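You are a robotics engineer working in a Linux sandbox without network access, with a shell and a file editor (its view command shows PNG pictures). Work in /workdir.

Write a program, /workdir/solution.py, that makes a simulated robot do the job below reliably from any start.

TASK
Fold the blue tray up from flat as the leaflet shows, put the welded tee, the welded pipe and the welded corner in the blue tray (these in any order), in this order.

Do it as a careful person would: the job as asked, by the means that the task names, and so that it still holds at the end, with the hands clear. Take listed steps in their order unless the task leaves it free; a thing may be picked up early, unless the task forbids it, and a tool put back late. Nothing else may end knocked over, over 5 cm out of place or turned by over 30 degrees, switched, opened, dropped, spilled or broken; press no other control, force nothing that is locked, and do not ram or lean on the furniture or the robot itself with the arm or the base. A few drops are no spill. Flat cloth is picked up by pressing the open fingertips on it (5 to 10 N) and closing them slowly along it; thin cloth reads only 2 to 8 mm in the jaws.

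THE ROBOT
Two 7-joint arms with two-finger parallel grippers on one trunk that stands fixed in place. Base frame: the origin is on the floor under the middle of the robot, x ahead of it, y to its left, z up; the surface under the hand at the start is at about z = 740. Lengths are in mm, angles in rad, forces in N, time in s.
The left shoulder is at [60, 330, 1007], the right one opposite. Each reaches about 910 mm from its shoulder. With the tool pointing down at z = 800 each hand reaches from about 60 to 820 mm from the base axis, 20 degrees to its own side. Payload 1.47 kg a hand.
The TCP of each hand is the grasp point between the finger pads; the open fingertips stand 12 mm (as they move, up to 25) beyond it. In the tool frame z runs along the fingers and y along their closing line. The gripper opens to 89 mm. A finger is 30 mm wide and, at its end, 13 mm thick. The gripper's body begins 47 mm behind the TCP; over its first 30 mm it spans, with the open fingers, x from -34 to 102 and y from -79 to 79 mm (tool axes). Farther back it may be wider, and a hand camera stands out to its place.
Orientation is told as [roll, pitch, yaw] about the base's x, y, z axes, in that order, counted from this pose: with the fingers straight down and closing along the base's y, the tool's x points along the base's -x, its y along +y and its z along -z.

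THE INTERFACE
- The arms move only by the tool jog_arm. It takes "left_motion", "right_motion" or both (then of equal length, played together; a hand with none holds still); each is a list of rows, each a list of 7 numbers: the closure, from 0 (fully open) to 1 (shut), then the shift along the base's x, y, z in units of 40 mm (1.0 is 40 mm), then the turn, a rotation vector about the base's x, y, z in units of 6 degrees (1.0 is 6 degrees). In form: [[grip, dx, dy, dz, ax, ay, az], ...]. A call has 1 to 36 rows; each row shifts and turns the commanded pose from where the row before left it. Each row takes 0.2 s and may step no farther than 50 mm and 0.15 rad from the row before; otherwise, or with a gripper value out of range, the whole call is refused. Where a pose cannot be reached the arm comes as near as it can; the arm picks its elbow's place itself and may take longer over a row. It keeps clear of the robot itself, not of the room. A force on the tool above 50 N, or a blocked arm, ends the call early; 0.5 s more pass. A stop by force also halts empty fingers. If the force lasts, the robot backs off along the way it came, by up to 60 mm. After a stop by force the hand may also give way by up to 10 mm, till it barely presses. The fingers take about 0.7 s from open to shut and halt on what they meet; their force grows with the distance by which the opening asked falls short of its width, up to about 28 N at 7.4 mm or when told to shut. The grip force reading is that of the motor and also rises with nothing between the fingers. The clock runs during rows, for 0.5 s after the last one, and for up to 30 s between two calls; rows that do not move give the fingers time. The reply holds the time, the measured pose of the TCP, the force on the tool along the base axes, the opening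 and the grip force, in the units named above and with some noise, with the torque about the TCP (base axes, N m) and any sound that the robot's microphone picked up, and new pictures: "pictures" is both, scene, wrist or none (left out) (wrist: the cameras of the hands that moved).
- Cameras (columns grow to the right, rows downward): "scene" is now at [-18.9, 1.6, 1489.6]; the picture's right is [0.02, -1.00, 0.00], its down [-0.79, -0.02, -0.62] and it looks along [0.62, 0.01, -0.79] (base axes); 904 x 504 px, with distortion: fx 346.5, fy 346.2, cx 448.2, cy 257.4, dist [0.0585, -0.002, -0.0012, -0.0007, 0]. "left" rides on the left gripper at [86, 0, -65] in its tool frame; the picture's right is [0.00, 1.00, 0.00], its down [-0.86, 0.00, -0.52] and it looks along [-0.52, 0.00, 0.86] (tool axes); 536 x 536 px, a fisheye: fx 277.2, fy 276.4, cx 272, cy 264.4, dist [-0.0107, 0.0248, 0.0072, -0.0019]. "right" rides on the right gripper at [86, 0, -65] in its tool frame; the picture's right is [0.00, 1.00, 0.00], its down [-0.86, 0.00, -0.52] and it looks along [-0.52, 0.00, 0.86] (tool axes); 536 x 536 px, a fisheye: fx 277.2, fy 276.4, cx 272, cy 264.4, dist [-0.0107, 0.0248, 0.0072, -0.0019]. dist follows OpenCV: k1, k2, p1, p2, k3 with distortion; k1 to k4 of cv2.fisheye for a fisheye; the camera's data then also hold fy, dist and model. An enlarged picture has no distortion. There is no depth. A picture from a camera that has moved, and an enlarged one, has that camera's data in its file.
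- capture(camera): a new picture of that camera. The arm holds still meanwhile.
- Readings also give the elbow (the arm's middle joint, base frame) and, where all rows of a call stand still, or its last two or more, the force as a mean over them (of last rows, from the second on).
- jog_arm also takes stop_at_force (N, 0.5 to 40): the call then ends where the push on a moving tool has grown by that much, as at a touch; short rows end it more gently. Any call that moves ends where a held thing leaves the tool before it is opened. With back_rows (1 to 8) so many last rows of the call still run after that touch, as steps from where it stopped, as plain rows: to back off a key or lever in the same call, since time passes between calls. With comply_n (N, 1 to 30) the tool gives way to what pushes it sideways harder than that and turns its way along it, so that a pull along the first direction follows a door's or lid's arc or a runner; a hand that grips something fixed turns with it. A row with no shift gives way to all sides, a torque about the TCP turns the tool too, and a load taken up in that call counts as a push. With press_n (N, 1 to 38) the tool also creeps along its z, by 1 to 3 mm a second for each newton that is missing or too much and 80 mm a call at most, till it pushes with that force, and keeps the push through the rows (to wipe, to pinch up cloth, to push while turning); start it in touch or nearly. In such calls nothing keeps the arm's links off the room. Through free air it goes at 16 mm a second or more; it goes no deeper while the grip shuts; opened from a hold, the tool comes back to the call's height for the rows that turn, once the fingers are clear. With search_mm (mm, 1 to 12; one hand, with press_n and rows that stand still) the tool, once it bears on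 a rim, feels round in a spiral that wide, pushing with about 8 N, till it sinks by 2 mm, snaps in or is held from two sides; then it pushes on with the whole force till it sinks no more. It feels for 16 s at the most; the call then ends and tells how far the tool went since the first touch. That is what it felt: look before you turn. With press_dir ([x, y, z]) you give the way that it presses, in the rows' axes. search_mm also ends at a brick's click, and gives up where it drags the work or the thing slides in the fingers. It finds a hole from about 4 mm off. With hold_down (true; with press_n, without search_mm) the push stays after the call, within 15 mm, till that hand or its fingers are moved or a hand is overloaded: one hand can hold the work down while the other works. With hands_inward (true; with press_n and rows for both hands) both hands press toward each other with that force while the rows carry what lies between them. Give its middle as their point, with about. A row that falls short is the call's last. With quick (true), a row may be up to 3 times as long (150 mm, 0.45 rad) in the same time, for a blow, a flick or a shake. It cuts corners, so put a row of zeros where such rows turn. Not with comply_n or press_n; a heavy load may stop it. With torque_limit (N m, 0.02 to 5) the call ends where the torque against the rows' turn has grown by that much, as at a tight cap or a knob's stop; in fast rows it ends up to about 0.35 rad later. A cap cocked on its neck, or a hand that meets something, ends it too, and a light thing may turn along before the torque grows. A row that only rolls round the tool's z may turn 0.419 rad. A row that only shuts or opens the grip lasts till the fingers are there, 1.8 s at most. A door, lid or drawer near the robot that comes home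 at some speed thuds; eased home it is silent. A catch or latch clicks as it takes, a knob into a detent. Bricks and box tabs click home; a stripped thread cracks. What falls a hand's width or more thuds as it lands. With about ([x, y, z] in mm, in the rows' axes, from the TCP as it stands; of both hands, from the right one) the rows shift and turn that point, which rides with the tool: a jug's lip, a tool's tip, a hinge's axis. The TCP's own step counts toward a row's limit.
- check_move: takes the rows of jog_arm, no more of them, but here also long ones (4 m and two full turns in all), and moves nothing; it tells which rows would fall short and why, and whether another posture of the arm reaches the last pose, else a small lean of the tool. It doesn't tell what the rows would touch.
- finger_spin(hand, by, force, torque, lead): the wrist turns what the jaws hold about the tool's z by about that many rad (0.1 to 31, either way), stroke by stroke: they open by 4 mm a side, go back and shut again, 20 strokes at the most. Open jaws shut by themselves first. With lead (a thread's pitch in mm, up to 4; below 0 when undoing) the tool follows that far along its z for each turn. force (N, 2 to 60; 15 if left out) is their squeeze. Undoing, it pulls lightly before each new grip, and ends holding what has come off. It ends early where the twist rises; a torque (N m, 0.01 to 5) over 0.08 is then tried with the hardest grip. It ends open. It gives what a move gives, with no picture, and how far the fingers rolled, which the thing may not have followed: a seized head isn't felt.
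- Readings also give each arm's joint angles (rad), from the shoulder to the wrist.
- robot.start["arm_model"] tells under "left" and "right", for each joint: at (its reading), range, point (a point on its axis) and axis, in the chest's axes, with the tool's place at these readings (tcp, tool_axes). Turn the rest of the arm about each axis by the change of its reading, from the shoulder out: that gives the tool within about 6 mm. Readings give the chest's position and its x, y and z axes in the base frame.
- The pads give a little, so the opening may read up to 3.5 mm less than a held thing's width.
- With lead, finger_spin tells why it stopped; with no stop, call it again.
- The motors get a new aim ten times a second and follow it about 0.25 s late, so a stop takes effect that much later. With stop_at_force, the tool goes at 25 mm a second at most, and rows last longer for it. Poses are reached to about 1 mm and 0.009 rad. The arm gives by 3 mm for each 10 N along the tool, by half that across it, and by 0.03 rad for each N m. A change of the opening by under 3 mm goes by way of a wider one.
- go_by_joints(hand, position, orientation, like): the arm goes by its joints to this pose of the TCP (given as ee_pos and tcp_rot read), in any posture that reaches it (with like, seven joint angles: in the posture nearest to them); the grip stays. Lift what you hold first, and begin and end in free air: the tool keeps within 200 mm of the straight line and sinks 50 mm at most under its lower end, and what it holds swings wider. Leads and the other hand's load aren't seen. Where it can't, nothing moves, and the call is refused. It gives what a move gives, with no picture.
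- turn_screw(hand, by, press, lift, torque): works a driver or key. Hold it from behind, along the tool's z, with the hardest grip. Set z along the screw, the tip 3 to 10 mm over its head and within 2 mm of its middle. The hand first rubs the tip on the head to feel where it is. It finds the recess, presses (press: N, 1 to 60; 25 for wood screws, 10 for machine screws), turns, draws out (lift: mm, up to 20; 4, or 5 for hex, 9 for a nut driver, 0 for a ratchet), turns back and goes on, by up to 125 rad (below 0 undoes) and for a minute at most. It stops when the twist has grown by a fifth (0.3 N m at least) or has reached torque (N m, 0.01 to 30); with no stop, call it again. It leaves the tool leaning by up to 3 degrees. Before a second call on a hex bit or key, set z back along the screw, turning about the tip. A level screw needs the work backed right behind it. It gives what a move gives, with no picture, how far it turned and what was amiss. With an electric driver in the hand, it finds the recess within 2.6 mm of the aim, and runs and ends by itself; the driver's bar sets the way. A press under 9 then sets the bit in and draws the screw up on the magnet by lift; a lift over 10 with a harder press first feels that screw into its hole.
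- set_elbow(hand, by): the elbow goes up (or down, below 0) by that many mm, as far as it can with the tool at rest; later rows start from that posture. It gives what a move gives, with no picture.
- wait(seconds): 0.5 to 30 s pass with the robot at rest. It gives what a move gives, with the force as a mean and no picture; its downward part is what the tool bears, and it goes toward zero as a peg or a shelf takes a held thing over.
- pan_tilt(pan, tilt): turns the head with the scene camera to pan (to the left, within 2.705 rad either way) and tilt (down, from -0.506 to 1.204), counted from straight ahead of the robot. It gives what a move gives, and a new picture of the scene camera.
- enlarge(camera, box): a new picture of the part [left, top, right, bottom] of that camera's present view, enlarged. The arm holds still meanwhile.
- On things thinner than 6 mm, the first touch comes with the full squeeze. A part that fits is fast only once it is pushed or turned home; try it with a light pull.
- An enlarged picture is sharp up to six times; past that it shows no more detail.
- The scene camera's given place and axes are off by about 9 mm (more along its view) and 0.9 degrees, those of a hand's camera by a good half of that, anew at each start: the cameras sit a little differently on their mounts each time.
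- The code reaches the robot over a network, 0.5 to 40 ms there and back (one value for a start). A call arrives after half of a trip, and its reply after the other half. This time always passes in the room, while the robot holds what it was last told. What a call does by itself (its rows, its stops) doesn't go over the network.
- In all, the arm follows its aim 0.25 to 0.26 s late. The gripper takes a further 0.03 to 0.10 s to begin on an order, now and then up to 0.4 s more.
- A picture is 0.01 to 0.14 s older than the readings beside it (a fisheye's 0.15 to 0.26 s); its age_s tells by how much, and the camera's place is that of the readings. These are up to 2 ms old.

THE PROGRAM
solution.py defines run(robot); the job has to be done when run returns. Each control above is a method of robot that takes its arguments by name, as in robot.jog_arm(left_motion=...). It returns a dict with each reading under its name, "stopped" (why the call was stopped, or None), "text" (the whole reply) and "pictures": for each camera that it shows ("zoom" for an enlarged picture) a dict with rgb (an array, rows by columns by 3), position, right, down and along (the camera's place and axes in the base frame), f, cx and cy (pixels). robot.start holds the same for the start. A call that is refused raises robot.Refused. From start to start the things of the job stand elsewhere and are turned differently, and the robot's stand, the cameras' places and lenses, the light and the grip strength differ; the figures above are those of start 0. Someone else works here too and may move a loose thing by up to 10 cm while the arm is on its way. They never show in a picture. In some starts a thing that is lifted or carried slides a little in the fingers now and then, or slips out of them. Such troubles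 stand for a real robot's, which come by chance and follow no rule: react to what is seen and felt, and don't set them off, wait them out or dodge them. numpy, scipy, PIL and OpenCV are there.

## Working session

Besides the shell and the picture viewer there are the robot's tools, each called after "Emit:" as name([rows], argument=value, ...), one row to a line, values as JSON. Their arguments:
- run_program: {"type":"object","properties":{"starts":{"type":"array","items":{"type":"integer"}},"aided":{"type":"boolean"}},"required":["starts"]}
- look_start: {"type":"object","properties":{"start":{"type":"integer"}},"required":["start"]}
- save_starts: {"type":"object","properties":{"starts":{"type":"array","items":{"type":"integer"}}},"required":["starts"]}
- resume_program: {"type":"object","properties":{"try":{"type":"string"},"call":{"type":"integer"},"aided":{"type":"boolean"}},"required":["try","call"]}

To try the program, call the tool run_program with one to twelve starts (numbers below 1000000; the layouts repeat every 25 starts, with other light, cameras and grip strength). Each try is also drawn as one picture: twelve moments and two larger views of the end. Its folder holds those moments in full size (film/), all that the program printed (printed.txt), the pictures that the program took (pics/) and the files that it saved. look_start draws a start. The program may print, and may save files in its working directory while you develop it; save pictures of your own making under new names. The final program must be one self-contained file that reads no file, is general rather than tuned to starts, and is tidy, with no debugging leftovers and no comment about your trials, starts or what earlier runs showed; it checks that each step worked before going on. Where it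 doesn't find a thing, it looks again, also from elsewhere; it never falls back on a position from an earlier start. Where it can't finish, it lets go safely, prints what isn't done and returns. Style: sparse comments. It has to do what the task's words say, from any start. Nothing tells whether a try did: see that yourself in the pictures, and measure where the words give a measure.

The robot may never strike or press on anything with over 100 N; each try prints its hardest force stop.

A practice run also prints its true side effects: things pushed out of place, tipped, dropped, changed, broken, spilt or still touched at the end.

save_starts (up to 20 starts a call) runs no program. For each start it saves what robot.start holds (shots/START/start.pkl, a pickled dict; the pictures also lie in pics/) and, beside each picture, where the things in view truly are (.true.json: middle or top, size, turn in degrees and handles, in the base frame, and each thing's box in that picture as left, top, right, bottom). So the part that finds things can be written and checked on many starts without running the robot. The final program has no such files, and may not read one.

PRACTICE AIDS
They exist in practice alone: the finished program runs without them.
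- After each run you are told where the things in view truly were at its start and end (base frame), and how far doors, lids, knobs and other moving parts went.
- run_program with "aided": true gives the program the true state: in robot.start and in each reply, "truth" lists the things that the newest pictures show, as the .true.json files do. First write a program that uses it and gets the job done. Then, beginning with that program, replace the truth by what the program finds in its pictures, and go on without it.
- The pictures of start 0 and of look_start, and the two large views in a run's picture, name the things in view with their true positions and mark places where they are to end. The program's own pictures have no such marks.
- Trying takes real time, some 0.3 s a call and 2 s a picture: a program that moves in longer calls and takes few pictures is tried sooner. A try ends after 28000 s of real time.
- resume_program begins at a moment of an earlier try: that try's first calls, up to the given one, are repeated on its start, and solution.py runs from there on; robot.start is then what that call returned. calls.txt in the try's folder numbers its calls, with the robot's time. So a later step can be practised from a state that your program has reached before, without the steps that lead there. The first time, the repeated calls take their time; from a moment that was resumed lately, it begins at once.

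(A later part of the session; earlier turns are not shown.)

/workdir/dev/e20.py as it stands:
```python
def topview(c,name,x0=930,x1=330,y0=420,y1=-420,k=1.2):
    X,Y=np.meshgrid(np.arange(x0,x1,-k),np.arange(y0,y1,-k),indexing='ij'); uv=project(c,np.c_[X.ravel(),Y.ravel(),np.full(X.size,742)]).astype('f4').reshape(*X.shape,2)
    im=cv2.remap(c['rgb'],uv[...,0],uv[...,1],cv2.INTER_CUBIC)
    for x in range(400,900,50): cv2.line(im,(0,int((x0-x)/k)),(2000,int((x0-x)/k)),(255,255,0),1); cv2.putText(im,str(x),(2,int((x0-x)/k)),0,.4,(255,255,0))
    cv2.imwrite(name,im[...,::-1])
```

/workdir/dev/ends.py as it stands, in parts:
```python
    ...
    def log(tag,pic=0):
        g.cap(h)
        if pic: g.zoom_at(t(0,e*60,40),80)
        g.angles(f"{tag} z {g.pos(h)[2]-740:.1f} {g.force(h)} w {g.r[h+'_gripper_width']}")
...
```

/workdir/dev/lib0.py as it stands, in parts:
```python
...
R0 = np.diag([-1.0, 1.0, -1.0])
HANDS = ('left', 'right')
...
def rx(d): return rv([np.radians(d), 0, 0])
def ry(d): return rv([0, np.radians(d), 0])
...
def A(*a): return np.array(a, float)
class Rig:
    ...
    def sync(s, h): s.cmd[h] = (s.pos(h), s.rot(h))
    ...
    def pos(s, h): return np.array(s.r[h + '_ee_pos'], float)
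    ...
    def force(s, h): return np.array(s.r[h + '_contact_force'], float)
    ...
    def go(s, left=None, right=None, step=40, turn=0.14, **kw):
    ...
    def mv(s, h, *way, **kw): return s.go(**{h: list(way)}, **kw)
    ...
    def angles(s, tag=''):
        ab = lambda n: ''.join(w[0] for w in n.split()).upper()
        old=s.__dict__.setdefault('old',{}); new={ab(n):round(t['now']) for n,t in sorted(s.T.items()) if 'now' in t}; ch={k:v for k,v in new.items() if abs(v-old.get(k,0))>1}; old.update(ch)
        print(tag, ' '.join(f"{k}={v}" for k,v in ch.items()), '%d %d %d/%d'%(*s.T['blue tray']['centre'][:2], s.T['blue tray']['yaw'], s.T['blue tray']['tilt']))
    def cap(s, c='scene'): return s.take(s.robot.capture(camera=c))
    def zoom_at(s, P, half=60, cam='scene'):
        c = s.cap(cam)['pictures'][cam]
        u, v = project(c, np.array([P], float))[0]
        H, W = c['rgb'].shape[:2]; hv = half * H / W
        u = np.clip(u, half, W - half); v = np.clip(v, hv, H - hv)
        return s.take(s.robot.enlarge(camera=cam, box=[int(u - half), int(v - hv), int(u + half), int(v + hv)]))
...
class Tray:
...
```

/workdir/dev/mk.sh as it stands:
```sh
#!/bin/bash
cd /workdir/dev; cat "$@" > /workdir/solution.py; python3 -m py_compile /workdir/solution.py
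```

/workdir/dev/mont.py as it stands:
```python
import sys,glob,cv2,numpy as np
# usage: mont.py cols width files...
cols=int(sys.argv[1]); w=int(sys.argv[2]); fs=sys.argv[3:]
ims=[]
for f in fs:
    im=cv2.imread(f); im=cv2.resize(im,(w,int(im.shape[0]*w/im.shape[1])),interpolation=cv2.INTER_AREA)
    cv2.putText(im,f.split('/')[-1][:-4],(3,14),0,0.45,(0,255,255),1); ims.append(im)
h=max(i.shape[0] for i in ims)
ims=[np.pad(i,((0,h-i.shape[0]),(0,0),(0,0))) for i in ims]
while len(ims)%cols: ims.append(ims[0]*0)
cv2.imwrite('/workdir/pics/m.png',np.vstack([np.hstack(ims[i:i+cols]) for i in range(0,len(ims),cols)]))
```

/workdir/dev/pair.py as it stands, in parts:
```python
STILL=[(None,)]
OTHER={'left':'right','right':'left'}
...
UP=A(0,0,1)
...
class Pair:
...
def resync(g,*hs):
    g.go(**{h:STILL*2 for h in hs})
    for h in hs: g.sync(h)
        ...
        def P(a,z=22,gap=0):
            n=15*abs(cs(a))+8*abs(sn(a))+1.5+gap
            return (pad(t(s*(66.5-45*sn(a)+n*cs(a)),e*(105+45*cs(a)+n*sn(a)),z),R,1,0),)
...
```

Emit:
run_program(starts=[0,4,9], aided=true)

```text
start 0: the program ran to its end; ended at 2 s after 3 calls; force stops 0; side effects: none; picture: runs/048_start0/film.png
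truly, at the start (base frame, mm): blue tray middle [618.0, -36.0, 743.0], turned 74.0 degrees; welded tee middle [564.0, 298.0, 758.0], turned 31.0 degrees; blue tray inside top [614.0, -35.0, 744.0], turned 74.0 degrees; welded pipe middle [548.0, -401.0, 760.0], turned -156.0 degrees; welded corner middle [609.0, -439.0, 758.0], turned -97.0 degrees; blue tray right back ear middle [562.0, 120.0, 742.0], turned to 0.4 degrees (shut 90.0, open 0.0); blue tray back wall middle [524.0, -9.0, 742.0], turned to 0.0 degrees (shut 90.0, open 0.0); blue tray right outer wall middle [656.0, 99.0, 742.0], turned to 0.2 degrees (shut 90.0, open 0.0); blue tray right wall top middle [666.0, 133.0, 742.0], turned to 0.0 degrees (shut 90.0, open 0.0); blue tray left back ear middle [488.0, -139.0, 743.0], turned to -0.0 degrees (shut 90.0, open 0.0); blue tray right inner wall middle [675.0, 166.0, 742.0], turned to 0.0 degrees (shut 90.0, open 0.0); blue tray left inner wall middle [561.0, -237.0, 744.0], turned to -0.0 degrees (shut 90.0, open 0.0); blue tray left outer wall middle [580.0, -171.0, 744.0], turned to -0.3 degrees (shut 90.0, open 0.0); blue tray right front ear middle [748.0, 68.0, 743.0], turned to 1.5 degrees (shut 90.0, open 0.0); blue tray left wall top middle [571.0, -204.0, 744.0], turned to -0.0 degrees (shut 90.0, open 0.0); blue tray front wall middle [713.0, -62.0, 743.0], turned to 0.3 degrees (shut 90.0, open 0.0)
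truly, at the end (base frame, mm): blue tray middle [618.0, -36.0, 743.0], turned 74.0 degrees; welded tee middle [564.0, 298.0, 758.0], turned 31.0 degrees; blue tray inside top [614.0, -35.0, 744.0], turned 74.0 degrees; welded pipe middle [548.0, -401.0, 760.0], turned -156.0 degrees; welded corner middle [609.0, -439.0, 758.0], turned -97.0 degrees; blue tray left inner wall middle [561.0, -237.0, 744.0], turned to -0.0 degrees (shut 90.0, open 0.0); blue tray left wall top middle [571.0, -204.0, 744.0], turned to -0.0 degrees (shut 90.0, open 0.0); blue tray left back ear middle [488.0, -139.0, 743.0], turned to -0.0 degrees (shut 90.0, open 0.0); blue tray left outer wall middle [580.0, -171.0, 744.0], turned to -0.3 degrees (shut 90.0, open 0.0); blue tray right back ear middle [562.0, 120.0, 742.0], turned to 0.4 degrees (shut 90.0, open 0.0); blue tray right inner wall middle [675.0, 166.0, 742.0], turned to 0.0 degrees (shut 90.0, open 0.0); blue tray left front ear middle [675.0, -192.0, 744.0], turned to -0.0 degrees (shut 90.0, open 0.0); blue tray right wall top middle [666.0, 133.0, 742.0], turned to 0.0 degrees (shut 90.0, open 0.0); blue tray right outer wall middle [656.0, 99.0, 742.0], turned to 0.2 degrees (shut 90.0, open 0.0); long apron middle [604.0, -751.0, 767.0], turned 0.0 degrees
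truly, parts that move: blue tray right back ear turns from 90 (shut) to 0 (open) degrees: 0.4 at the start, 0.4 to 0.4 on the way, 0.4 at the end; blue tray back wall turns from 90 (shut) to 0 (open) degrees: 0 at the start, 0 to 0 on the way, 0 at the end; blue tray right outer wall turns from 90 (shut) to 0 (open) degrees: 0.2 at the start, 0.2 to 0.2 on the way, 0.2 at the end; blue tray right wall top turns from 90 (shut) to 0 (open) degrees: 0 at the start, 0 to 0 on the way, 0 at the end; blue tray left back ear turns from 90 (shut) to 0 (open) degrees: -0 at the start, -0 to -0 on the way, -0 at the end; blue tray right inner wall turns from 90 (shut) to 0 (open) degrees: 0 at the start, 0 to 0 on the way, 0 at the end; blue tray left inner wall turns from 90 (shut) to 0 (open) degrees: -0 at the start, -0 to -0 on the way, -0 at the end; blue tray left outer wall turns from 90 (shut) to 0 (open) degrees: -0.3 at the start, -0.3 to -0.3 on the way, -0.3 at the end
right wall top [666.0, 133.0, 742.0] 0.0 [665.0, 129.0, 742.0] None None
right inner wall [675.0, 166.0, 742.0] 0.0 [666.0, 136.0, 742.0] [[681.0, 188.0, 742.0]] None
right front ear [748.0, 68.0, 743.0] 1.5 [742.0, 38.0, 743.0] [[751.0, 92.0, 744.0]] None
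front wall [713.0, -62.0, 743.0] 0.3 [682.0, -54.0, 743.0] None None
left front ear [675.0, -192.0, 744.0] -0.0 [685.0, -164.0, 744.0] [[664.0, -214.0, 744.0]] None

start 4: the program ran to its end; ended at 2 s after 3 calls; force stops 0; side effects: none; picture: runs/048_start4/film.png
truly, at the start (base frame, mm): blue tray middle [575.0, 10.0, 743.0], turned 139.0 degrees; welded tee middle [548.0, 291.0, 758.0], turned 26.0 degrees; blue tray inside top [573.0, 7.0, 745.0], turned 139.0 degrees; welded pipe middle [502.0, -254.0, 760.0], turned 11.0 degrees; welded corner middle [681.0, -272.0, 758.0], turned -160.0 degrees; blue tray right inner wall middle [417.0, 147.0, 743.0], turned to 0.2 degrees (shut 90.0, open 0.0); blue tray right wall top middle [443.0, 125.0, 743.0], turned to 0.0 degrees (shut 90.0, open 0.0); blue tray right outer wall middle [470.0, 102.0, 743.0], turned to -0.1 degrees (shut 90.0, open 0.0); blue tray right front ear middle [537.0, 172.0, 745.0], turned to -0.1 degrees (shut 90.0, open 0.0); blue tray right back ear middle [410.0, 26.0, 742.0], turned to 0.0 degrees (shut 90.0, open 0.0); blue tray back wall middle [511.0, -64.0, 742.0], turned to 1.4 degrees (shut 90.0, open 0.0); blue tray front wall middle [640.0, 84.0, 745.0], turned to -0.2 degrees (shut 90.0, open 0.0); blue tray left back ear middle [614.0, -151.0, 742.0], turned to 0.5 degrees (shut 90.0, open 0.0); blue tray left outer wall middle [681.0, -82.0, 744.0], turned to 1.1 degrees (shut 90.0, open 0.0); blue tray left wall top middle [707.0, -105.0, 744.0], turned to 0.2 degrees (shut 90.0, open 0.0); blue tray left inner wall middle [733.0, -127.0, 745.0], turned to 0.1 degrees (shut 90.0, open 0.0)
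truly, at the end (base frame, mm): blue tray middle [575.0, 9.0, 743.0], turned 139.0 degrees; welded tee middle [548.0, 291.0, 758.0], turned 26.0 degrees; blue tray inside top [572.0, 6.0, 745.0], turned 139.0 degrees; welded pipe middle [502.0, -254.0, 760.0], turned 11.0 degrees; welded corner middle [681.0, -272.0, 758.0], turned -160.0 degrees; blue tray right front ear middle [535.0, 170.0, 746.0], turned to -0.1 degrees (shut 90.0, open 0.0); blue tray right inner wall middle [416.0, 145.0, 744.0], turned to -0.0 degrees (shut 90.0, open 0.0); blue tray right wall top middle [442.0, 122.0, 744.0], turned to -0.3 degrees (shut 90.0, open 0.0); blue tray right outer wall middle [469.0, 100.0, 744.0], turned to -0.0 degrees (shut 90.0, open 0.0); long apron middle [554.0, -701.0, 767.0], turned 0.0 degrees; blue tray left back ear middle [615.0, -152.0, 742.0], turned to 0.8 degrees (shut 90.0, open 0.0); blue tray back wall middle [511.0, -66.0, 742.0], turned to 1.4 degrees (shut 90.0, open 0.0); long apron middle [554.0, -747.0, 767.0], turned 0.0 degrees; blue tray right back ear middle [410.0, 23.0, 742.0], turned to 0.1 degrees (shut 90.0, open 0.0); blue tray front wall middle [639.0, 83.0, 745.0], turned to -0.2 degrees (shut 90.0, open 0.0)
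truly, parts that move: blue tray right inner wall turns from 90 (shut) to 0 (open) degrees: 0.2 at the start, 0 to 0.2 on the way, -0 at the end; blue tray right wall top turns from 90 (shut) to 0 (open) degrees: 0 at the start, -0.3 to 0 on the way, -0.3 at the end; blue tray right outer wall turns from 90 (shut) to 0 (open) degrees: -0.1 at the start, -0.1 to 0.1 on the way, -0 at the end; blue tray right front ear turns from 90 (shut) to 0 (open) degrees: -0.1 at the start, -0.1 to -0.1 on the way, -0.1 at the end; blue tray right back ear turns from 90 (shut) to 0 (open) degrees: 0 at the start, 0 to 0.1 on the way, 0.1 at the end; blue tray back wall turns from 90 (shut) to 0 (open) degrees: 1.4 at the start, 1.3 to 1.4 on the way, 1.4 at the end; blue tray front wall turns from 90 (shut) to 0 (open) degrees: -0.2 at the start, -0.4 to 0.1 on the way, -0.2 at the end; blue tray left back ear turns from 90 (shut) to 0 (open) degrees: 0.5 at the start, 0.5 to 0.8 on the way, 0.8 at the end
welded corner [681.0, -272.0, 758.0] None None None -160.0
left outer wall [681.0, -82.0, 744.0] 1.1 [657.0, -61.0, 743.0] None None
left wall top [707.0, -105.0, 744.0] 0.2 [704.0, -102.0, 744.0] None None
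left inner wall [733.0, -127.0, 745.0] 0.1 [710.0, -107.0, 744.0] [[751.0, -142.0, 746.0]] None

start 9: the program ran to its end; ended at 2 s after 3 calls; force stops 0; side effects: none; picture: runs/048_start9/film.png
truly, at the start (base frame, mm): blue tray middle [564.0, 167.0, 742.0], turned -134.0 degrees; welded tee middle [512.0, 396.0, 758.0], turned -21.0 degrees; blue tray inside top [566.0, 165.0, 744.0], turned -134.0 degrees; welded pipe middle [649.0, -130.0, 760.0], turned -80.0 degrees; welded corner middle [604.0, -58.0, 758.0], turned -148.0 degrees; blue tray left front ear middle [588.0, 332.0, 742.0], turned to -0.0 degrees (shut 90.0, open 0.0); blue tray right inner wall middle [418.0, 17.0, 742.0], turned to -0.0 degrees (shut 90.0, open 0.0); blue tray front wall middle [493.0, 236.0, 742.0], turned to 0.8 degrees (shut 90.0, open 0.0); blue tray right back ear middle [539.0, 3.0, 745.0], turned to -0.0 degrees (shut 90.0, open 0.0); blue tray right wall top middle [442.0, 42.0, 742.0], turned to -0.0 degrees (shut 90.0, open 0.0); blue tray right outer wall middle [466.0, 67.0, 742.0], turned to 0.1 degrees (shut 90.0, open 0.0); blue tray left outer wall middle [661.0, 268.0, 744.0], turned to 2.7 degrees (shut 90.0, open 0.0); blue tray left wall top middle [685.0, 293.0, 745.0], turned to -0.6 degrees (shut 90.0, open 0.0); blue tray left inner wall middle [709.0, 318.0, 746.0], turned to -1.3 degrees (shut 90.0, open 0.0); blue tray right front ear middle [400.0, 138.0, 742.0], turned to 0.4 degrees (shut 90.0, open 0.0); blue tray back wall middle [634.0, 99.0, 745.0], turned to 2.2 degrees (shut 90.0, open 0.0)
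truly, at the end (base frame, mm): blue tray middle [564.0, 167.0, 742.0], turned -134.0 degrees; welded tee middle [512.0, 396.0, 758.0], turned -21.0 degrees; blue tray inside top [566.0, 165.0, 744.0], turned -134.0 degrees; welded pipe middle [649.0, -130.0, 760.0], turned -80.0 degrees; welded corner middle [604.0, -58.0, 758.0], turned -148.0 degrees; blue tray left front ear middle [588.0, 332.0, 742.0], turned to -0.0 degrees (shut 90.0, open 0.0); blue tray front wall middle [493.0, 236.0, 742.0], turned to 0.8 degrees (shut 90.0, open 0.0); blue tray right front ear middle [400.0, 138.0, 742.0], turned to 0.4 degrees (shut 90.0, open 0.0); blue tray left outer wall middle [661.0, 268.0, 744.0], turned to 2.7 degrees (shut 90.0, open 0.0); blue tray left wall top middle [685.0, 293.0, 745.0], turned to -0.6 degrees (shut 90.0, open 0.0); blue tray left inner wall middle [709.0, 318.0, 746.0], turned to -1.3 degrees (shut 90.0, open 0.0); blue tray right outer wall middle [466.0, 67.0, 742.0], turned to 0.1 degrees (shut 90.0, open 0.0); blue tray left back ear middle [727.0, 197.0, 745.0], turned to 1.0 degrees (shut 90.0, open 0.0); blue tray right wall top middle [442.0, 42.0, 742.0], turned to -0.0 degrees (shut 90.0, open 0.0); blue tray back wall middle [634.0, 99.0, 745.0], turned to 2.2 degrees (shut 90.0, open 0.0); blue tray right inner wall middle [418.0, 17.0, 742.0], turned to -0.0 degrees (shut 90.0, open 0.0)
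truly, parts that move: blue tray left front ear turns from 90 (shut) to 0 (open) degrees: -0 at the start, -0 to -0 on the way, -0 at the end; blue tray right inner wall turns from 90 (shut) to 0 (open) degrees: -0 at the start, -0 to -0 on the way, -0 at the end; blue tray front wall turns from 90 (shut) to 0 (open) degrees: 0.8 at the start, 0.8 to 0.8 on the way, 0.8 at the end; blue tray right back ear turns from 90 (shut) to 0 (open) degrees: -0 at the start, -0 to -0 on the way, -0 at the end; blue tray right wall top turns from 90 (shut) to 0 (open) degrees: -0 at the start, -0 to -0 on the way, -0 at the end; blue tray right outer wall turns from 90 (shut) to 0 (open) degrees: 0.1 at the start, 0.1 to 0.1 on the way, 0.1 at the end; blue tray left outer wall turns from 90 (shut) to 0 (open) degrees: 2.7 at the start, 2.7 to 2.7 on the way, 2.7 at the end; blue tray left wall top turns from 90 (shut) to 0 (open) degrees: -0.6 at the start, -0.6 to -0.6 on the way, -0.6 at the end
left outer wall [661.0, 268.0, 744.0] 2.7 [639.0, 245.0, 742.0] None None
left wall top [685.0, 293.0, 745.0] -0.6 [682.0, 291.0, 745.0] None None
left inner wall [709.0, 318.0, 746.0] -1.3 [687.0, 296.0, 746.0] [[725.0, 335.0, 746.0]] None
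left back ear [727.0, 197.0, 745.0] 1.0 [707.0, 174.0, 745.0] [[741.0, 218.0, 745.0]] None
```

```bash
cd /workdir; python3 dev/mont.py 3 530 runs/048_start{0,4,9}/top.png
```

```text
(no output)
```

View /workdir/pics/m.png

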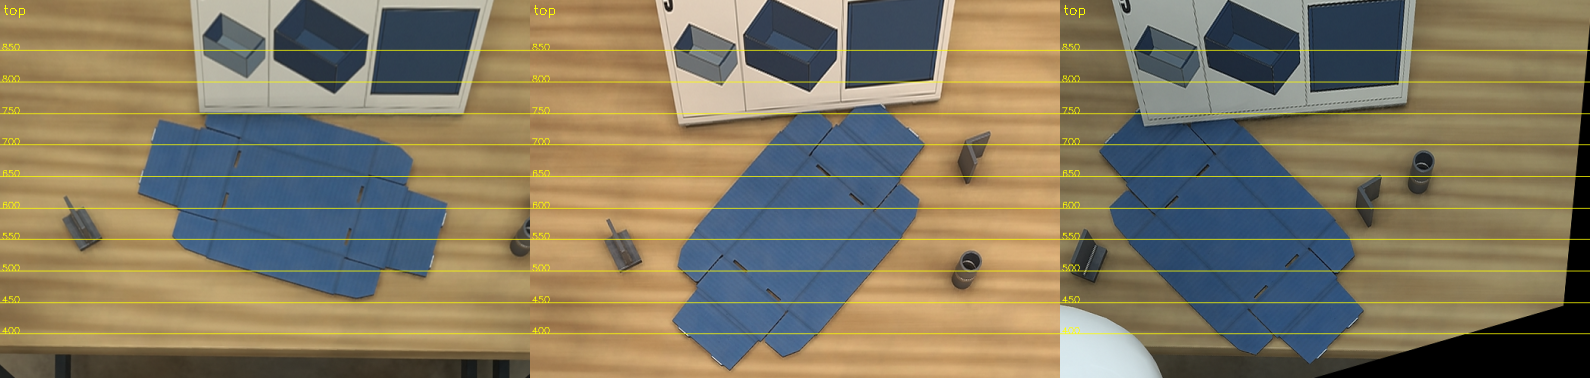

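```bash
cd /workdir; cat > dev/e19.py <<'E'
def run(robot):
    g = Rig(robot)
    g.go(left=[(A(430,400,950),R0)],right=[(A(400,-400,950),R0)]); g.cap(); t=Tray(g)
    foot,y,sx,push={618:(748,90,520,'left'),575:(752,-70,500,'right'),564:(736,240,510,'left')}[min((618,575,564),key=lambda v:abs(v-t.c[0]))]
    h=OTHER[push]; e=1 if h=='left' else -1
    spot=A(sx,y+(30 if push=='right' else 0),740)
    R=rx(-14*e)@ry(-14)@R0; P=lambda z: spot+UP*z-R@A(15,8*e,24.5)
    Rr=rx(15*e)@ry(-8)@R0; Q=lambda x,z: (A(x,y,740+z)-Rr@A(-15,0,24.5),Rr,1)
    g.go(**{push:[Q(foot-30,150),Q(foot-15,35)]}); g.go(**{h:[(P(100),R,1),(P(18),)]}); resync(g,*HANDS)
    g.mv(h,(P(5),),step=4)
    g.mv(h,*STILL*15,press_n=34,press_dir=[0,0,-1],hold_down=True); g.cap(h); g.angles(f'pin {g.pos(h)} {g.force(h)}')
    for x in range(foot+4,foot+75,7):
        r=g.mv(push,Q(x,22),*STILL*2,step=3); g.cap(h); g.angles(f'{x} {g.pos(push)} {g.force(push)} {g.force(h)}')
        if r['stopped'] or np.linalg.norm(g.force(push))>38: break
    g.mv(push,Q(x-40,30),Q(x-50,150)); g.sync(h); g.mv(h,(P(20),),step=5); g.mv(h,(P(150),)); g.go(left=[(A(400,450,1000),R0)],right=[(A(400,-450,1000),R0)])
    c=g.zoom_at(A(620,50,740),200)['pictures']['zoom']; g.angles('end'); topview(c,f'top.png')
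E
dev/mk.sh lib0.py clear.py pair.py ends.py e20.py e19.py
```

```text
(no output)
```

Emit:
run_program(starts=[0,4], aided=true)

```text
start 0: the program ran to its end; ended at 40 s after 36 calls; force stops 0; side effects: none; picture: runs/049_start0/film.png
truly, at the start (base frame, mm): blue tray middle [618.0, -36.0, 743.0], turned 74.0 degrees; welded tee middle [564.0, 298.0, 758.0], turned 31.0 degrees; blue tray inside top [614.0, -35.0, 744.0], turned 74.0 degrees; welded pipe middle [548.0, -401.0, 760.0], turned -156.0 degrees; welded corner middle [609.0, -439.0, 758.0], turned -97.0 degrees; blue tray right back ear middle [562.0, 120.0, 742.0], turned to 0.4 degrees (shut 90.0, open 0.0); blue tray back wall middle [524.0, -9.0, 742.0], turned to 0.0 degrees (shut 90.0, open 0.0); blue tray right outer wall middle [656.0, 99.0, 742.0], turned to 0.2 degrees (shut 90.0, open 0.0); blue tray right wall top middle [666.0, 133.0, 742.0], turned to 0.0 degrees (shut 90.0, open 0.0); blue tray left back ear middle [488.0, -139.0, 743.0], turned to -0.0 degrees (shut 90.0, open 0.0); blue tray right inner wall middle [675.0, 166.0, 742.0], turned to 0.0 degrees (shut 90.0, open 0.0); blue tray left inner wall middle [561.0, -237.0, 744.0], turned to -0.0 degrees (shut 90.0, open 0.0); blue tray left outer wall middle [580.0, -171.0, 744.0], turned to -0.3 degrees (shut 90.0, open 0.0); blue tray right front ear middle [748.0, 68.0, 743.0], turned to 1.5 degrees (shut 90.0, open 0.0); blue tray left wall top middle [571.0, -204.0, 744.0], turned to -0.0 degrees (shut 90.0, open 0.0); blue tray front wall middle [713.0, -62.0, 743.0], turned to 0.3 degrees (shut 90.0, open 0.0)
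truly, at the end (base frame, mm): blue tray middle [656.0, -23.0, 743.0], turned 70.0 degrees; welded tee middle [564.0, 298.0, 758.0], turned 31.0 degrees; blue tray inside top [653.0, -22.0, 744.0], turned 70.0 degrees; welded pipe middle [548.0, -401.0, 760.0], turned -156.0 degrees; welded corner middle [609.0, -439.0, 758.0], turned -97.0 degrees; blue tray left inner wall middle [583.0, -219.0, 743.0], turned to -0.0 degrees (shut 90.0, open 0.0); blue tray left wall top middle [595.0, -187.0, 743.0], turned to -0.0 degrees (shut 90.0, open 0.0); long apron middle [604.0, -751.0, 767.0], turned 0.0 degrees; blue tray left back ear middle [519.0, -116.0, 743.0], turned to -0.0 degrees (shut 90.0, open 0.0); blue tray left outer wall middle [608.0, -154.0, 744.0], turned to -0.5 degrees (shut 90.0, open 0.0)
truly, parts that move: blue tray right back ear turns from 90 (shut) to 0 (open) degrees: 0.4 at the start, 0.4 to 1.5 on the way, 1.2 at the end; blue tray back wall turns from 90 (shut) to 0 (open) degrees: 0 at the start, 0 to 0.2 on the way, 0.2 at the end; blue tray right outer wall turns from 90 (shut) to 0 (open) degrees: 0.2 at the start, 0.2 to 0.4 on the way, 0.2 at the end; blue tray right wall top turns from 90 (shut) to 0 (open) degrees: 0 at the start, 0 to 0 on the way, 0 at the end; blue tray left back ear turns from 90 (shut) to 0 (open) degrees: -0 at the start, -0 to -0 on the way, -0 at the end; blue tray right inner wall turns from 90 (shut) to 0 (open) degrees: 0 at the start, 0 to 0 on the way, 0 at the end; blue tray left inner wall turns from 90 (shut) to 0 (open) degrees: -0 at the start, -0 to -0 on the way, -0 at the end; blue tray left outer wall turns from 90 (shut) to 0 (open) degrees: -0.3 at the start, -0.6 to -0.3 on the way,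 -0.5 at the end
pin [529.5  91.5 768.5] [ -6.8 -12.3  33.5]  619 -34 74/1
752 [733.4  94.6 786. ] [-1.  -0.1 -0.3] [ -5.2 -12.7  33.3]  619 -34 74/1
759 [741.1  94.6 785.5] [ 1.   0.2 -0.4] [ -6.  -10.7  32.7]  619 -34 74/1
766 [745.   95.7 785.1] [-6.5  1.7  2.3] [ -5.5 -10.3  31.8]  619 -34 74/0
773 [749.1  93.9 785.7] [-16.3   3.7   4.8] [ 1.  -6.7 33.9]  621 -34 73/0
780 [752.8  92.6 786. ] [-20.8   3.9   5.6] [ 6.1 -2.3 32.2]  623 -34 73/0
787 [757.7  90.6 786.1] [-27.7   4.5   8.5] [10.9 -1.4 31.8] RBE=2 627 -35 72/0
794 [775.   94.7 785.3] [-0.3  0.2 -0.1] [10.  -0.1 32.8]  645 -30 72/0
801 [782.5  95.  785.7] [-0.2  0.6  1.3] [10.4  0.7 33. ]  650 -28 71/0
808 [789.2  95.7 785.3] [1.  0.2 0. ] [10.  -1.4 33.7]  655 -24 70/0
  > left hand out of reach, approached as far as the arm can: row 2 (row 2: joint 1 at its end (1 is at the shoulder); short by 4.0 mm and 0.0 rad)
815 [789.5  95.1 785.8] [-0.4 -0.8  0.8] [ 9.8 -1.4 34.4]  655 -24 70/0
  > left hand out of reach, approached as far as the arm can: row 2 (row 2: joint 1 at its end (1 is at the shoulder); short by 4.0 mm and 0.0 rad)
822 [791.4  96.5 785.7] [-0.9  0.2  1.1] [10.6 -1.1 33.5]  656 -23 70/0
end  656 -23 70/0

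start 4: the program ran to its end; ended at 39 s after 36 calls; force stops 1, the hardest at 50 N; side effects: none; picture: runs/049_start4/film.png
truly, at the start (base frame, mm): blue tray middle [575.0, 10.0, 743.0], turned 139.0 degrees; welded tee middle [548.0, 291.0, 758.0], turned 26.0 degrees; blue tray inside top [573.0, 7.0, 745.0], turned 139.0 degrees; welded pipe middle [502.0, -254.0, 760.0], turned 11.0 degrees; welded corner middle [681.0, -272.0, 758.0], turned -160.0 degrees; blue tray right inner wall middle [417.0, 147.0, 743.0], turned to 0.2 degrees (shut 90.0, open 0.0); blue tray right wall top middle [443.0, 125.0, 743.0], turned to 0.0 degrees (shut 90.0, open 0.0); blue tray right outer wall middle [470.0, 102.0, 743.0], turned to -0.1 degrees (shut 90.0, open 0.0); blue tray right front ear middle [537.0, 172.0, 745.0], turned to -0.1 degrees (shut 90.0, open 0.0); blue tray right back ear middle [410.0, 26.0, 742.0], turned to 0.0 degrees (shut 90.0, open 0.0); blue tray back wall middle [511.0, -64.0, 742.0], turned to 1.4 degrees (shut 90.0, open 0.0); blue tray front wall middle [640.0, 84.0, 745.0], turned to -0.2 degrees (shut 90.0, open 0.0); blue tray left back ear middle [614.0, -151.0, 742.0], turned to 0.5 degrees (shut 90.0, open 0.0); blue tray left outer wall middle [681.0, -82.0, 744.0], turned to 1.1 degrees (shut 90.0, open 0.0); blue tray left wall top middle [707.0, -105.0, 744.0], turned to 0.2 degrees (shut 90.0, open 0.0); blue tray left inner wall middle [733.0, -127.0, 745.0], turned to 0.1 degrees (shut 90.0, open 0.0)
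truly, at the end (base frame, mm): blue tray middle [582.0, -1.0, 743.0], turned 144.0 degrees; welded tee middle [548.0, 291.0, 758.0], turned 26.0 degrees; blue tray inside top [580.0, -5.0, 744.0], turned 144.0 degrees; welded pipe middle [502.0, -254.0, 760.0], turned 11.0 degrees; welded corner middle [681.0, -272.0, 758.0], turned -160.0 degrees; long apron middle [554.0, -701.0, 767.0], turned 0.0 degrees; long apron middle [554.0, -747.0, 767.0], turned 0.0 degrees; blue tray right front ear middle [531.0, 156.0, 745.0], turned to -0.1 degrees (shut 90.0, open 0.0); blue tray right inner wall middle [414.0, 123.0, 743.0], turned to 0.0 degrees (shut 90.0, open 0.0); blue tray right wall top middle [441.0, 102.0, 743.0], turned to -0.2 degrees (shut 90.0, open 0.0); long rib middle [554.0, -793.0, 767.0], turned 0.0 degrees
truly, parts that move: blue tray right inner wall turns from 90 (shut) to 0 (open) degrees: 0.2 at the start, 0 to 0.2 on the way, 0 at the end; blue tray right wall top turns from 90 (shut) to 0 (open) degrees: 0 at the start, -0.3 to 0 on the way, -0.2 at the end; blue tray right outer wall turns from 90 (shut) to 0 (open) degrees: -0.1 at the start, -0.1 to 0.6 on the way, 0 at the end; blue tray right front ear turns from 90 (shut) to 0 (open) degrees: -0.1 at the start, -0.1 to -0.1 on the way, -0.1 at the end; blue tray right back ear turns from 90 (shut) to 0 (open) degrees: 0 at the start, 0 to 0.5 on the way, 0.1 at the end; blue tray back wall turns from 90 (shut) to 0 (open) degrees: 1.4 at the start, 1.2 to 1.6 on the way, 1.3 at the end; blue tray front wall turns from 90 (shut) to 0 (open) degrees: -0.2 at the start, -1 to 0.1 on the way, -0.4 at the end; blue tray left back ear turns from 90 (shut) to 0 (open) degrees: 0.5 at the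 start, 0.5 to 0.9 on the way, 0.6 at the end
pin [513.4 -45.  768.9] [-5.7  4.3 30.4] LFE=2 578 0 142/1
756 [739.1 -75.5 782.2] [ 0.6 -0.1 -0.2] [-7.6  7.1 36.5]  579 -1 142/1
763 [746.1 -75.3 780.4] [-0.7  0.2  0.8] [-5.8  6.4 35.2]  580 -1 142/1
770 [753.3 -76.4 781.4] [-1.2  0.2 -0.1] [-5.4  5.6 35.4]  580 -1 142/1
777 [759.9 -76.7 781.2] [ 0.  -0.5 -0.4] [-4.6  2.4 30.4]  581 -1 142/1
784 [766.6 -76.  781.9] [ 0.2 -1.4 -0.6] [-5.7  5.6 35.6]  581 -1 142/1
791 [773.6 -76.5 783. ] [-2.3 -1.4  3.5] [-3.2  2.2 30.5] BW=2 582 -1 142/2
798 [777.2 -74.7 783.1] [-7.3  1.5  4.3] [-1.6  4.8 35.3]  584 0 142/1
  > right hand out of reach, approached as far as the arm can: row 3 (row 3: joint 1 at its end (1 is at the shoulder); short by 4.0 mm and 0.0 rad)
805 [779.4 -73.8 783.6] [-10.4   0.6   2.8] [ 0.2  3.6 34.9]  585 0 142/1
  > right hand out of reach, approached as far as the arm can: row 2 (row 2: joint 1 at its end (1 is at the shoulder); short by 5.0 mm and 0.0 rad)
812 [781.  -74.8 783.8] [-12.8  -1.1   6.1] [ 4.6  0.4 29.7]  586 0 142/1
  > right hand out of reach, approached as far as the arm can: row 2 (row 2: joint 1 at its end (1 is at the shoulder); short by 4.0 mm and 0.0 rad)
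819 [782.2 -75.5 784.2] [-12.2  -0.2   5.2] [ 4.6  2.1 32.4]  587 1 142/1
  > right hand out of reach, approached as far as the arm can: row 2 (row 2: joint 1 at its end (1 is at the shoulder); short by 5.0 mm and 0.0 rad)
826 [783.7 -76.3 784.1] [-10.9   1.3   5.5] [ 4.   3.5 34.9] LFE=0 588 1 142/1
   STOP stopped in row 4 (left hand): the force on the tool passed its limit at 50 N (the readings are from after the stop); the commanded pose is now the mea
end LFE=2 582 -1 144/1
```

```bash
cd /workdir; ls runs/026_start7/pics/*zoom.png runs/035_start7/pics/*zoom.png | tr '\n' ' '; z=(runs/026_start7/pics/*zoom.png); y=(runs/035_start7/pics/*zoom.png); python3 dev/mont.py 2 760 ${z[0]} ${z[1]} ${z[2]} ${y[-1]}; cat ${z[0]%.png}.json | cut -c1-700
```

```text
runs/026_start7/pics/087_zoom.png runs/026_start7/pics/116_zoom.png runs/026_start7/pics/168_zoom.png runs/026_start7/pics/171_zoom.png runs/026_start7/pics/182_zoom.png runs/026_start7/pics/193_zoom.png runs/026_start7/pics/207_zoom.png runs/026_start7/pics/212_zoom.png runs/035_start7/pics/263_zoom.png runs/035_start7/pics/272_zoom.png {"position": [-21.4, 2.5, 1486.6], "right": [0.0309, -0.9995, 0.0], "down": [-0.8085, -0.025, -0.5879], "along": [0.5877, 0.0182, -0.8089], "f": 1655.9, "cx": 521.5, "cy": 277.2, "age_s": 0.045}
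```

View /workdir/pics/m.png

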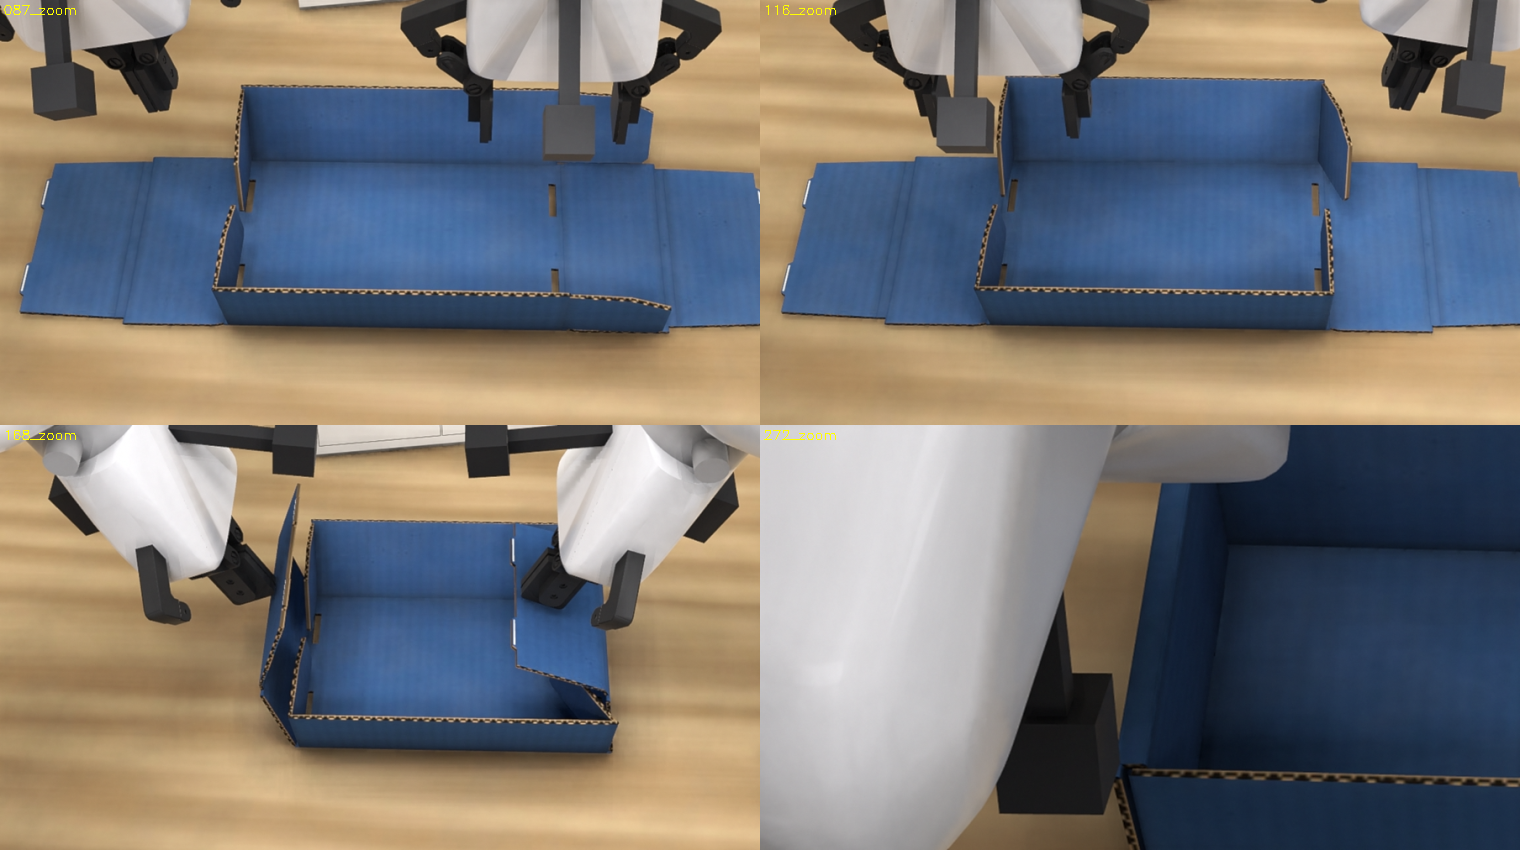

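```bash
cd /workdir; python3 - <<'E'
import pickle,numpy as np
np.set_printoptions(precision=2,suppress=True,linewidth=200)
for s in range(12):
    d=pickle.load(open(f'shots/{s}/start.pkl','rb'))
    print(s,np.round(d['left_ee_pos']),np.array(d['left_joint angles']),np.round(d['right_ee_pos']),np.array(d['right_joint angles']))
print([k for k in d]); print(d['arm_model']['left']['range'], d['arm_model']['right']['range']); print(d['arm_model']['left']['point'],d['arm_model']['left']['axis'])
L,am,cp,ca=pickle.load(open('runs/026_start7/log.pkl','rb'))
t0=-99
for h in ('left','right'):
  t0=-99
  for e in L:
    if e['h']==h and e['t']>t0+22: t0=e['t']; print(h[0],int(t0),e['pos'].round(),e['q'])
E
```

```text
0 [ 455.   86. 1000.] [ 0.5  -0.04  0.06  1.99  0.    1.19 -2.59] [ 411. -313. 1082.] [ 1.68 -1.13 -0.85  2.04 -0.81  1.91 -2.25]
1 [ 434.  162. 1059.] [ 0.7  -0.24 -0.24  2.02 -0.06  1.35 -2.67] [ 386. -255. 1082.] [ 1.3  -0.74 -0.72  2.14 -0.46  1.6  -2.43]
2 [ 429.  174. 1023.] [ 0.68 -0.27 -0.25  2.15 -0.07  1.25 -2.68] [ 407. -221. 1042.] [ 1.36 -0.63 -0.81  2.19 -0.45  1.44 -2.41]
3 [458.  69. 981.] [ 0.47  0.01  0.12  1.99 -0.    1.14 -2.56] [ 368. -397. 1075.] [-1.03 -0.7   0.56  2.22  0.35  1.54  2.55]
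4 [ 437.  151. 1044.] [ 0.7  -0.21 -0.23  2.04 -0.05  1.31 -2.65] [ 424. -184. 1056.] [ 1.44 -0.5  -0.85  2.07 -0.37  1.42 -2.42]
5 [ 450.  109. 1007.] [ 0.47 -0.1   0.04  2.03  0.    1.2  -2.63] [ 457. -361. 1069.] [-1.06 -0.43  0.8   2.02  0.3   1.44  2.79]
6 [507. 191. 984.] [ 0.26 -0.02  0.04  2.01  0.    1.15 -2.84] [ 446. -673.  983.] [-0.67  0.14 -0.07  1.82  0.01  1.18  2.41]
7 [ 430.  170. 1074.] [ 0.69 -0.26 -0.24  2.   -0.06  1.4  -2.68] [ 432. -165. 1046.] [ 1.49 -0.43 -0.89  2.06 -0.34  1.37 -2.43]
8 [ 429.  174. 1070.] [ 0.68 -0.28 -0.24  2.02 -0.07  1.39 -2.68] [ 426. -180. 1076.] [ 1.45 -0.47 -0.84  2.   -0.35  1.47 -2.44]
9 [524. 346. 996.] [ 1.5   0.47 -1.74  1.97  0.48  1.29  2.73] [ 458.  -68. 1004.] [ 0.49 -0.    0.09  1.94  0.    1.21 -2.56]
10 [ 441.  227. 1018.] [ 1.31 -0.48 -0.88  2.17 -0.37  1.31 -2.55] [ 433. -164. 1041.] [ 1.45 -0.4  -0.86  2.07 -0.31  1.35 -2.45]
11 [ 375.  271. 1072.] [ 1.14 -0.74 -0.65  2.21 -0.42  1.56 -2.51] [ 445. -126. 1011.] [ 0.74 -0.14 -0.23  2.06 -0.04  1.22 -2.62]
['stopped', 'text', 'clock', 'left_ee_pos', 'left_tcp_rot', 'left_contact_force', 'left_torque', 'left_gripper_width', 'left_grasp_force', 'left_joint angles', 'left_elbow', 'right_ee_pos', 'right_tcp_rot', 'right_contact_force', 'right_torque', 'right_gripper_width', 'right_grasp_force', 'right_joint angles', 'right_elbow', 'chest position', 'chest axes', 'head pan, tilt', 'pictures', 'arm_model']
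[[-3.05433, 3.05433], [-2.02458, 2.05949], [-3.05433, 3.05433], [-0.05236, 3.15905], [-3.05433, 3.05433], [-1.65806, 3.10669], [-3.05433, 3.05433]] [[-3.05433, 3.05433], [-2.02458, 2.05949], [-3.05433, 3.05433], [-0.05236, 3.15905], [-3.05433, 3.05433], [-1.65806, 3.10669], [-3.05433, 3.05433]]
[[60.0, 330.0, 0.0], [60.0, 330.0, 0.0], [-23.0, 509.5, 216.2], [18.7, 494.7, 244.5], [313.6, 316.4, 312.1], [313.6, 316.4, 312.1], [374.8, 271.4, 215.1]] [[0.0, 0.0, -1.0], [0.9078, 0.4195, 0.0], [0.2832, -0.6127, -0.7378], [0.5392, 0.7379, -0.4059], [-0.805, 0.5933, 0.0094], [0.5933, 0.805, 0.0004], [-0.0003, -0.0003, 1.0]]
l 2 [565.  71. 760.] [ 0.64  0.62 -0.18  1.83  0.16  0.71 -2.81]
l 26 [647.  52. 779.] [ 0.56  0.82 -0.15  1.41  0.13  0.9  -2.77]
l 56 [627.  57. 806.] [ 0.38  0.8  -0.02  1.35  0.3   1.12 -2.96]
l 82 [623.  58. 774.] [ 0.41  0.76 -0.04  1.53  0.32  0.87 -2.98]
l 116 [467. 207. 785.] [-0.93  0.41  1.1   2.45 -0.33  0.49 -2.71]
l 138 [550. 209. 786.] [-0.76  0.64  0.96  2.12 -0.52  0.66 -2.62]
l 198 [511. 145. 878.] [-0.67  0.37  1.12  2.09 -0.41  0.93 -2.44]
l 220 [507. 296. 807.] [-0.75  0.28  0.82  2.31 -0.33  0.66 -1.23]
l 245 [509. 270. 838.] [-1.36  0.66  1.32  2.3  -0.18  0.69 -3.06]
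l 268 [523. 119. 825.] [-0.48  0.49  0.95  2.1  -0.59  0.77 -2.28]
r 13 [347.  60. 877.] [ 1.72  0.21 -0.81  2.13  0.19  0.85 -2.32]
r 59 [367.  58. 764.] [ 1.51  0.5  -0.61  2.13  0.46  0.63 -2.54]
r 81 [393.  52. 805.] [ 1.56  0.34 -0.66  2.32  0.56  0.33 -2.67]
r 142 [513. -36. 878.] [ 1.2   0.41 -0.7   1.88  0.32  0.96 -2.8 ]
r 171 [474. -96. 785.] [ 0.53  0.29 -0.06  2.29  0.43  0.51 -3.05]
r 194 [560. -94. 788.] [ 0.26  0.48  0.14  1.98  0.23  0.62 -2.97]
r 217 [ 516. -191.  789.] [ 0.37  0.31 -0.07  2.22  0.04  0.61 -1.31]
r 239 [ 514. -164.  915.] [ 0.35  0.09 -0.01  2.09  0.02  0.95 -1.26]
r 268 [525. -63. 833.] [-0.51  0.77  1.18  1.94 -0.82  0.97 -2.12]
```

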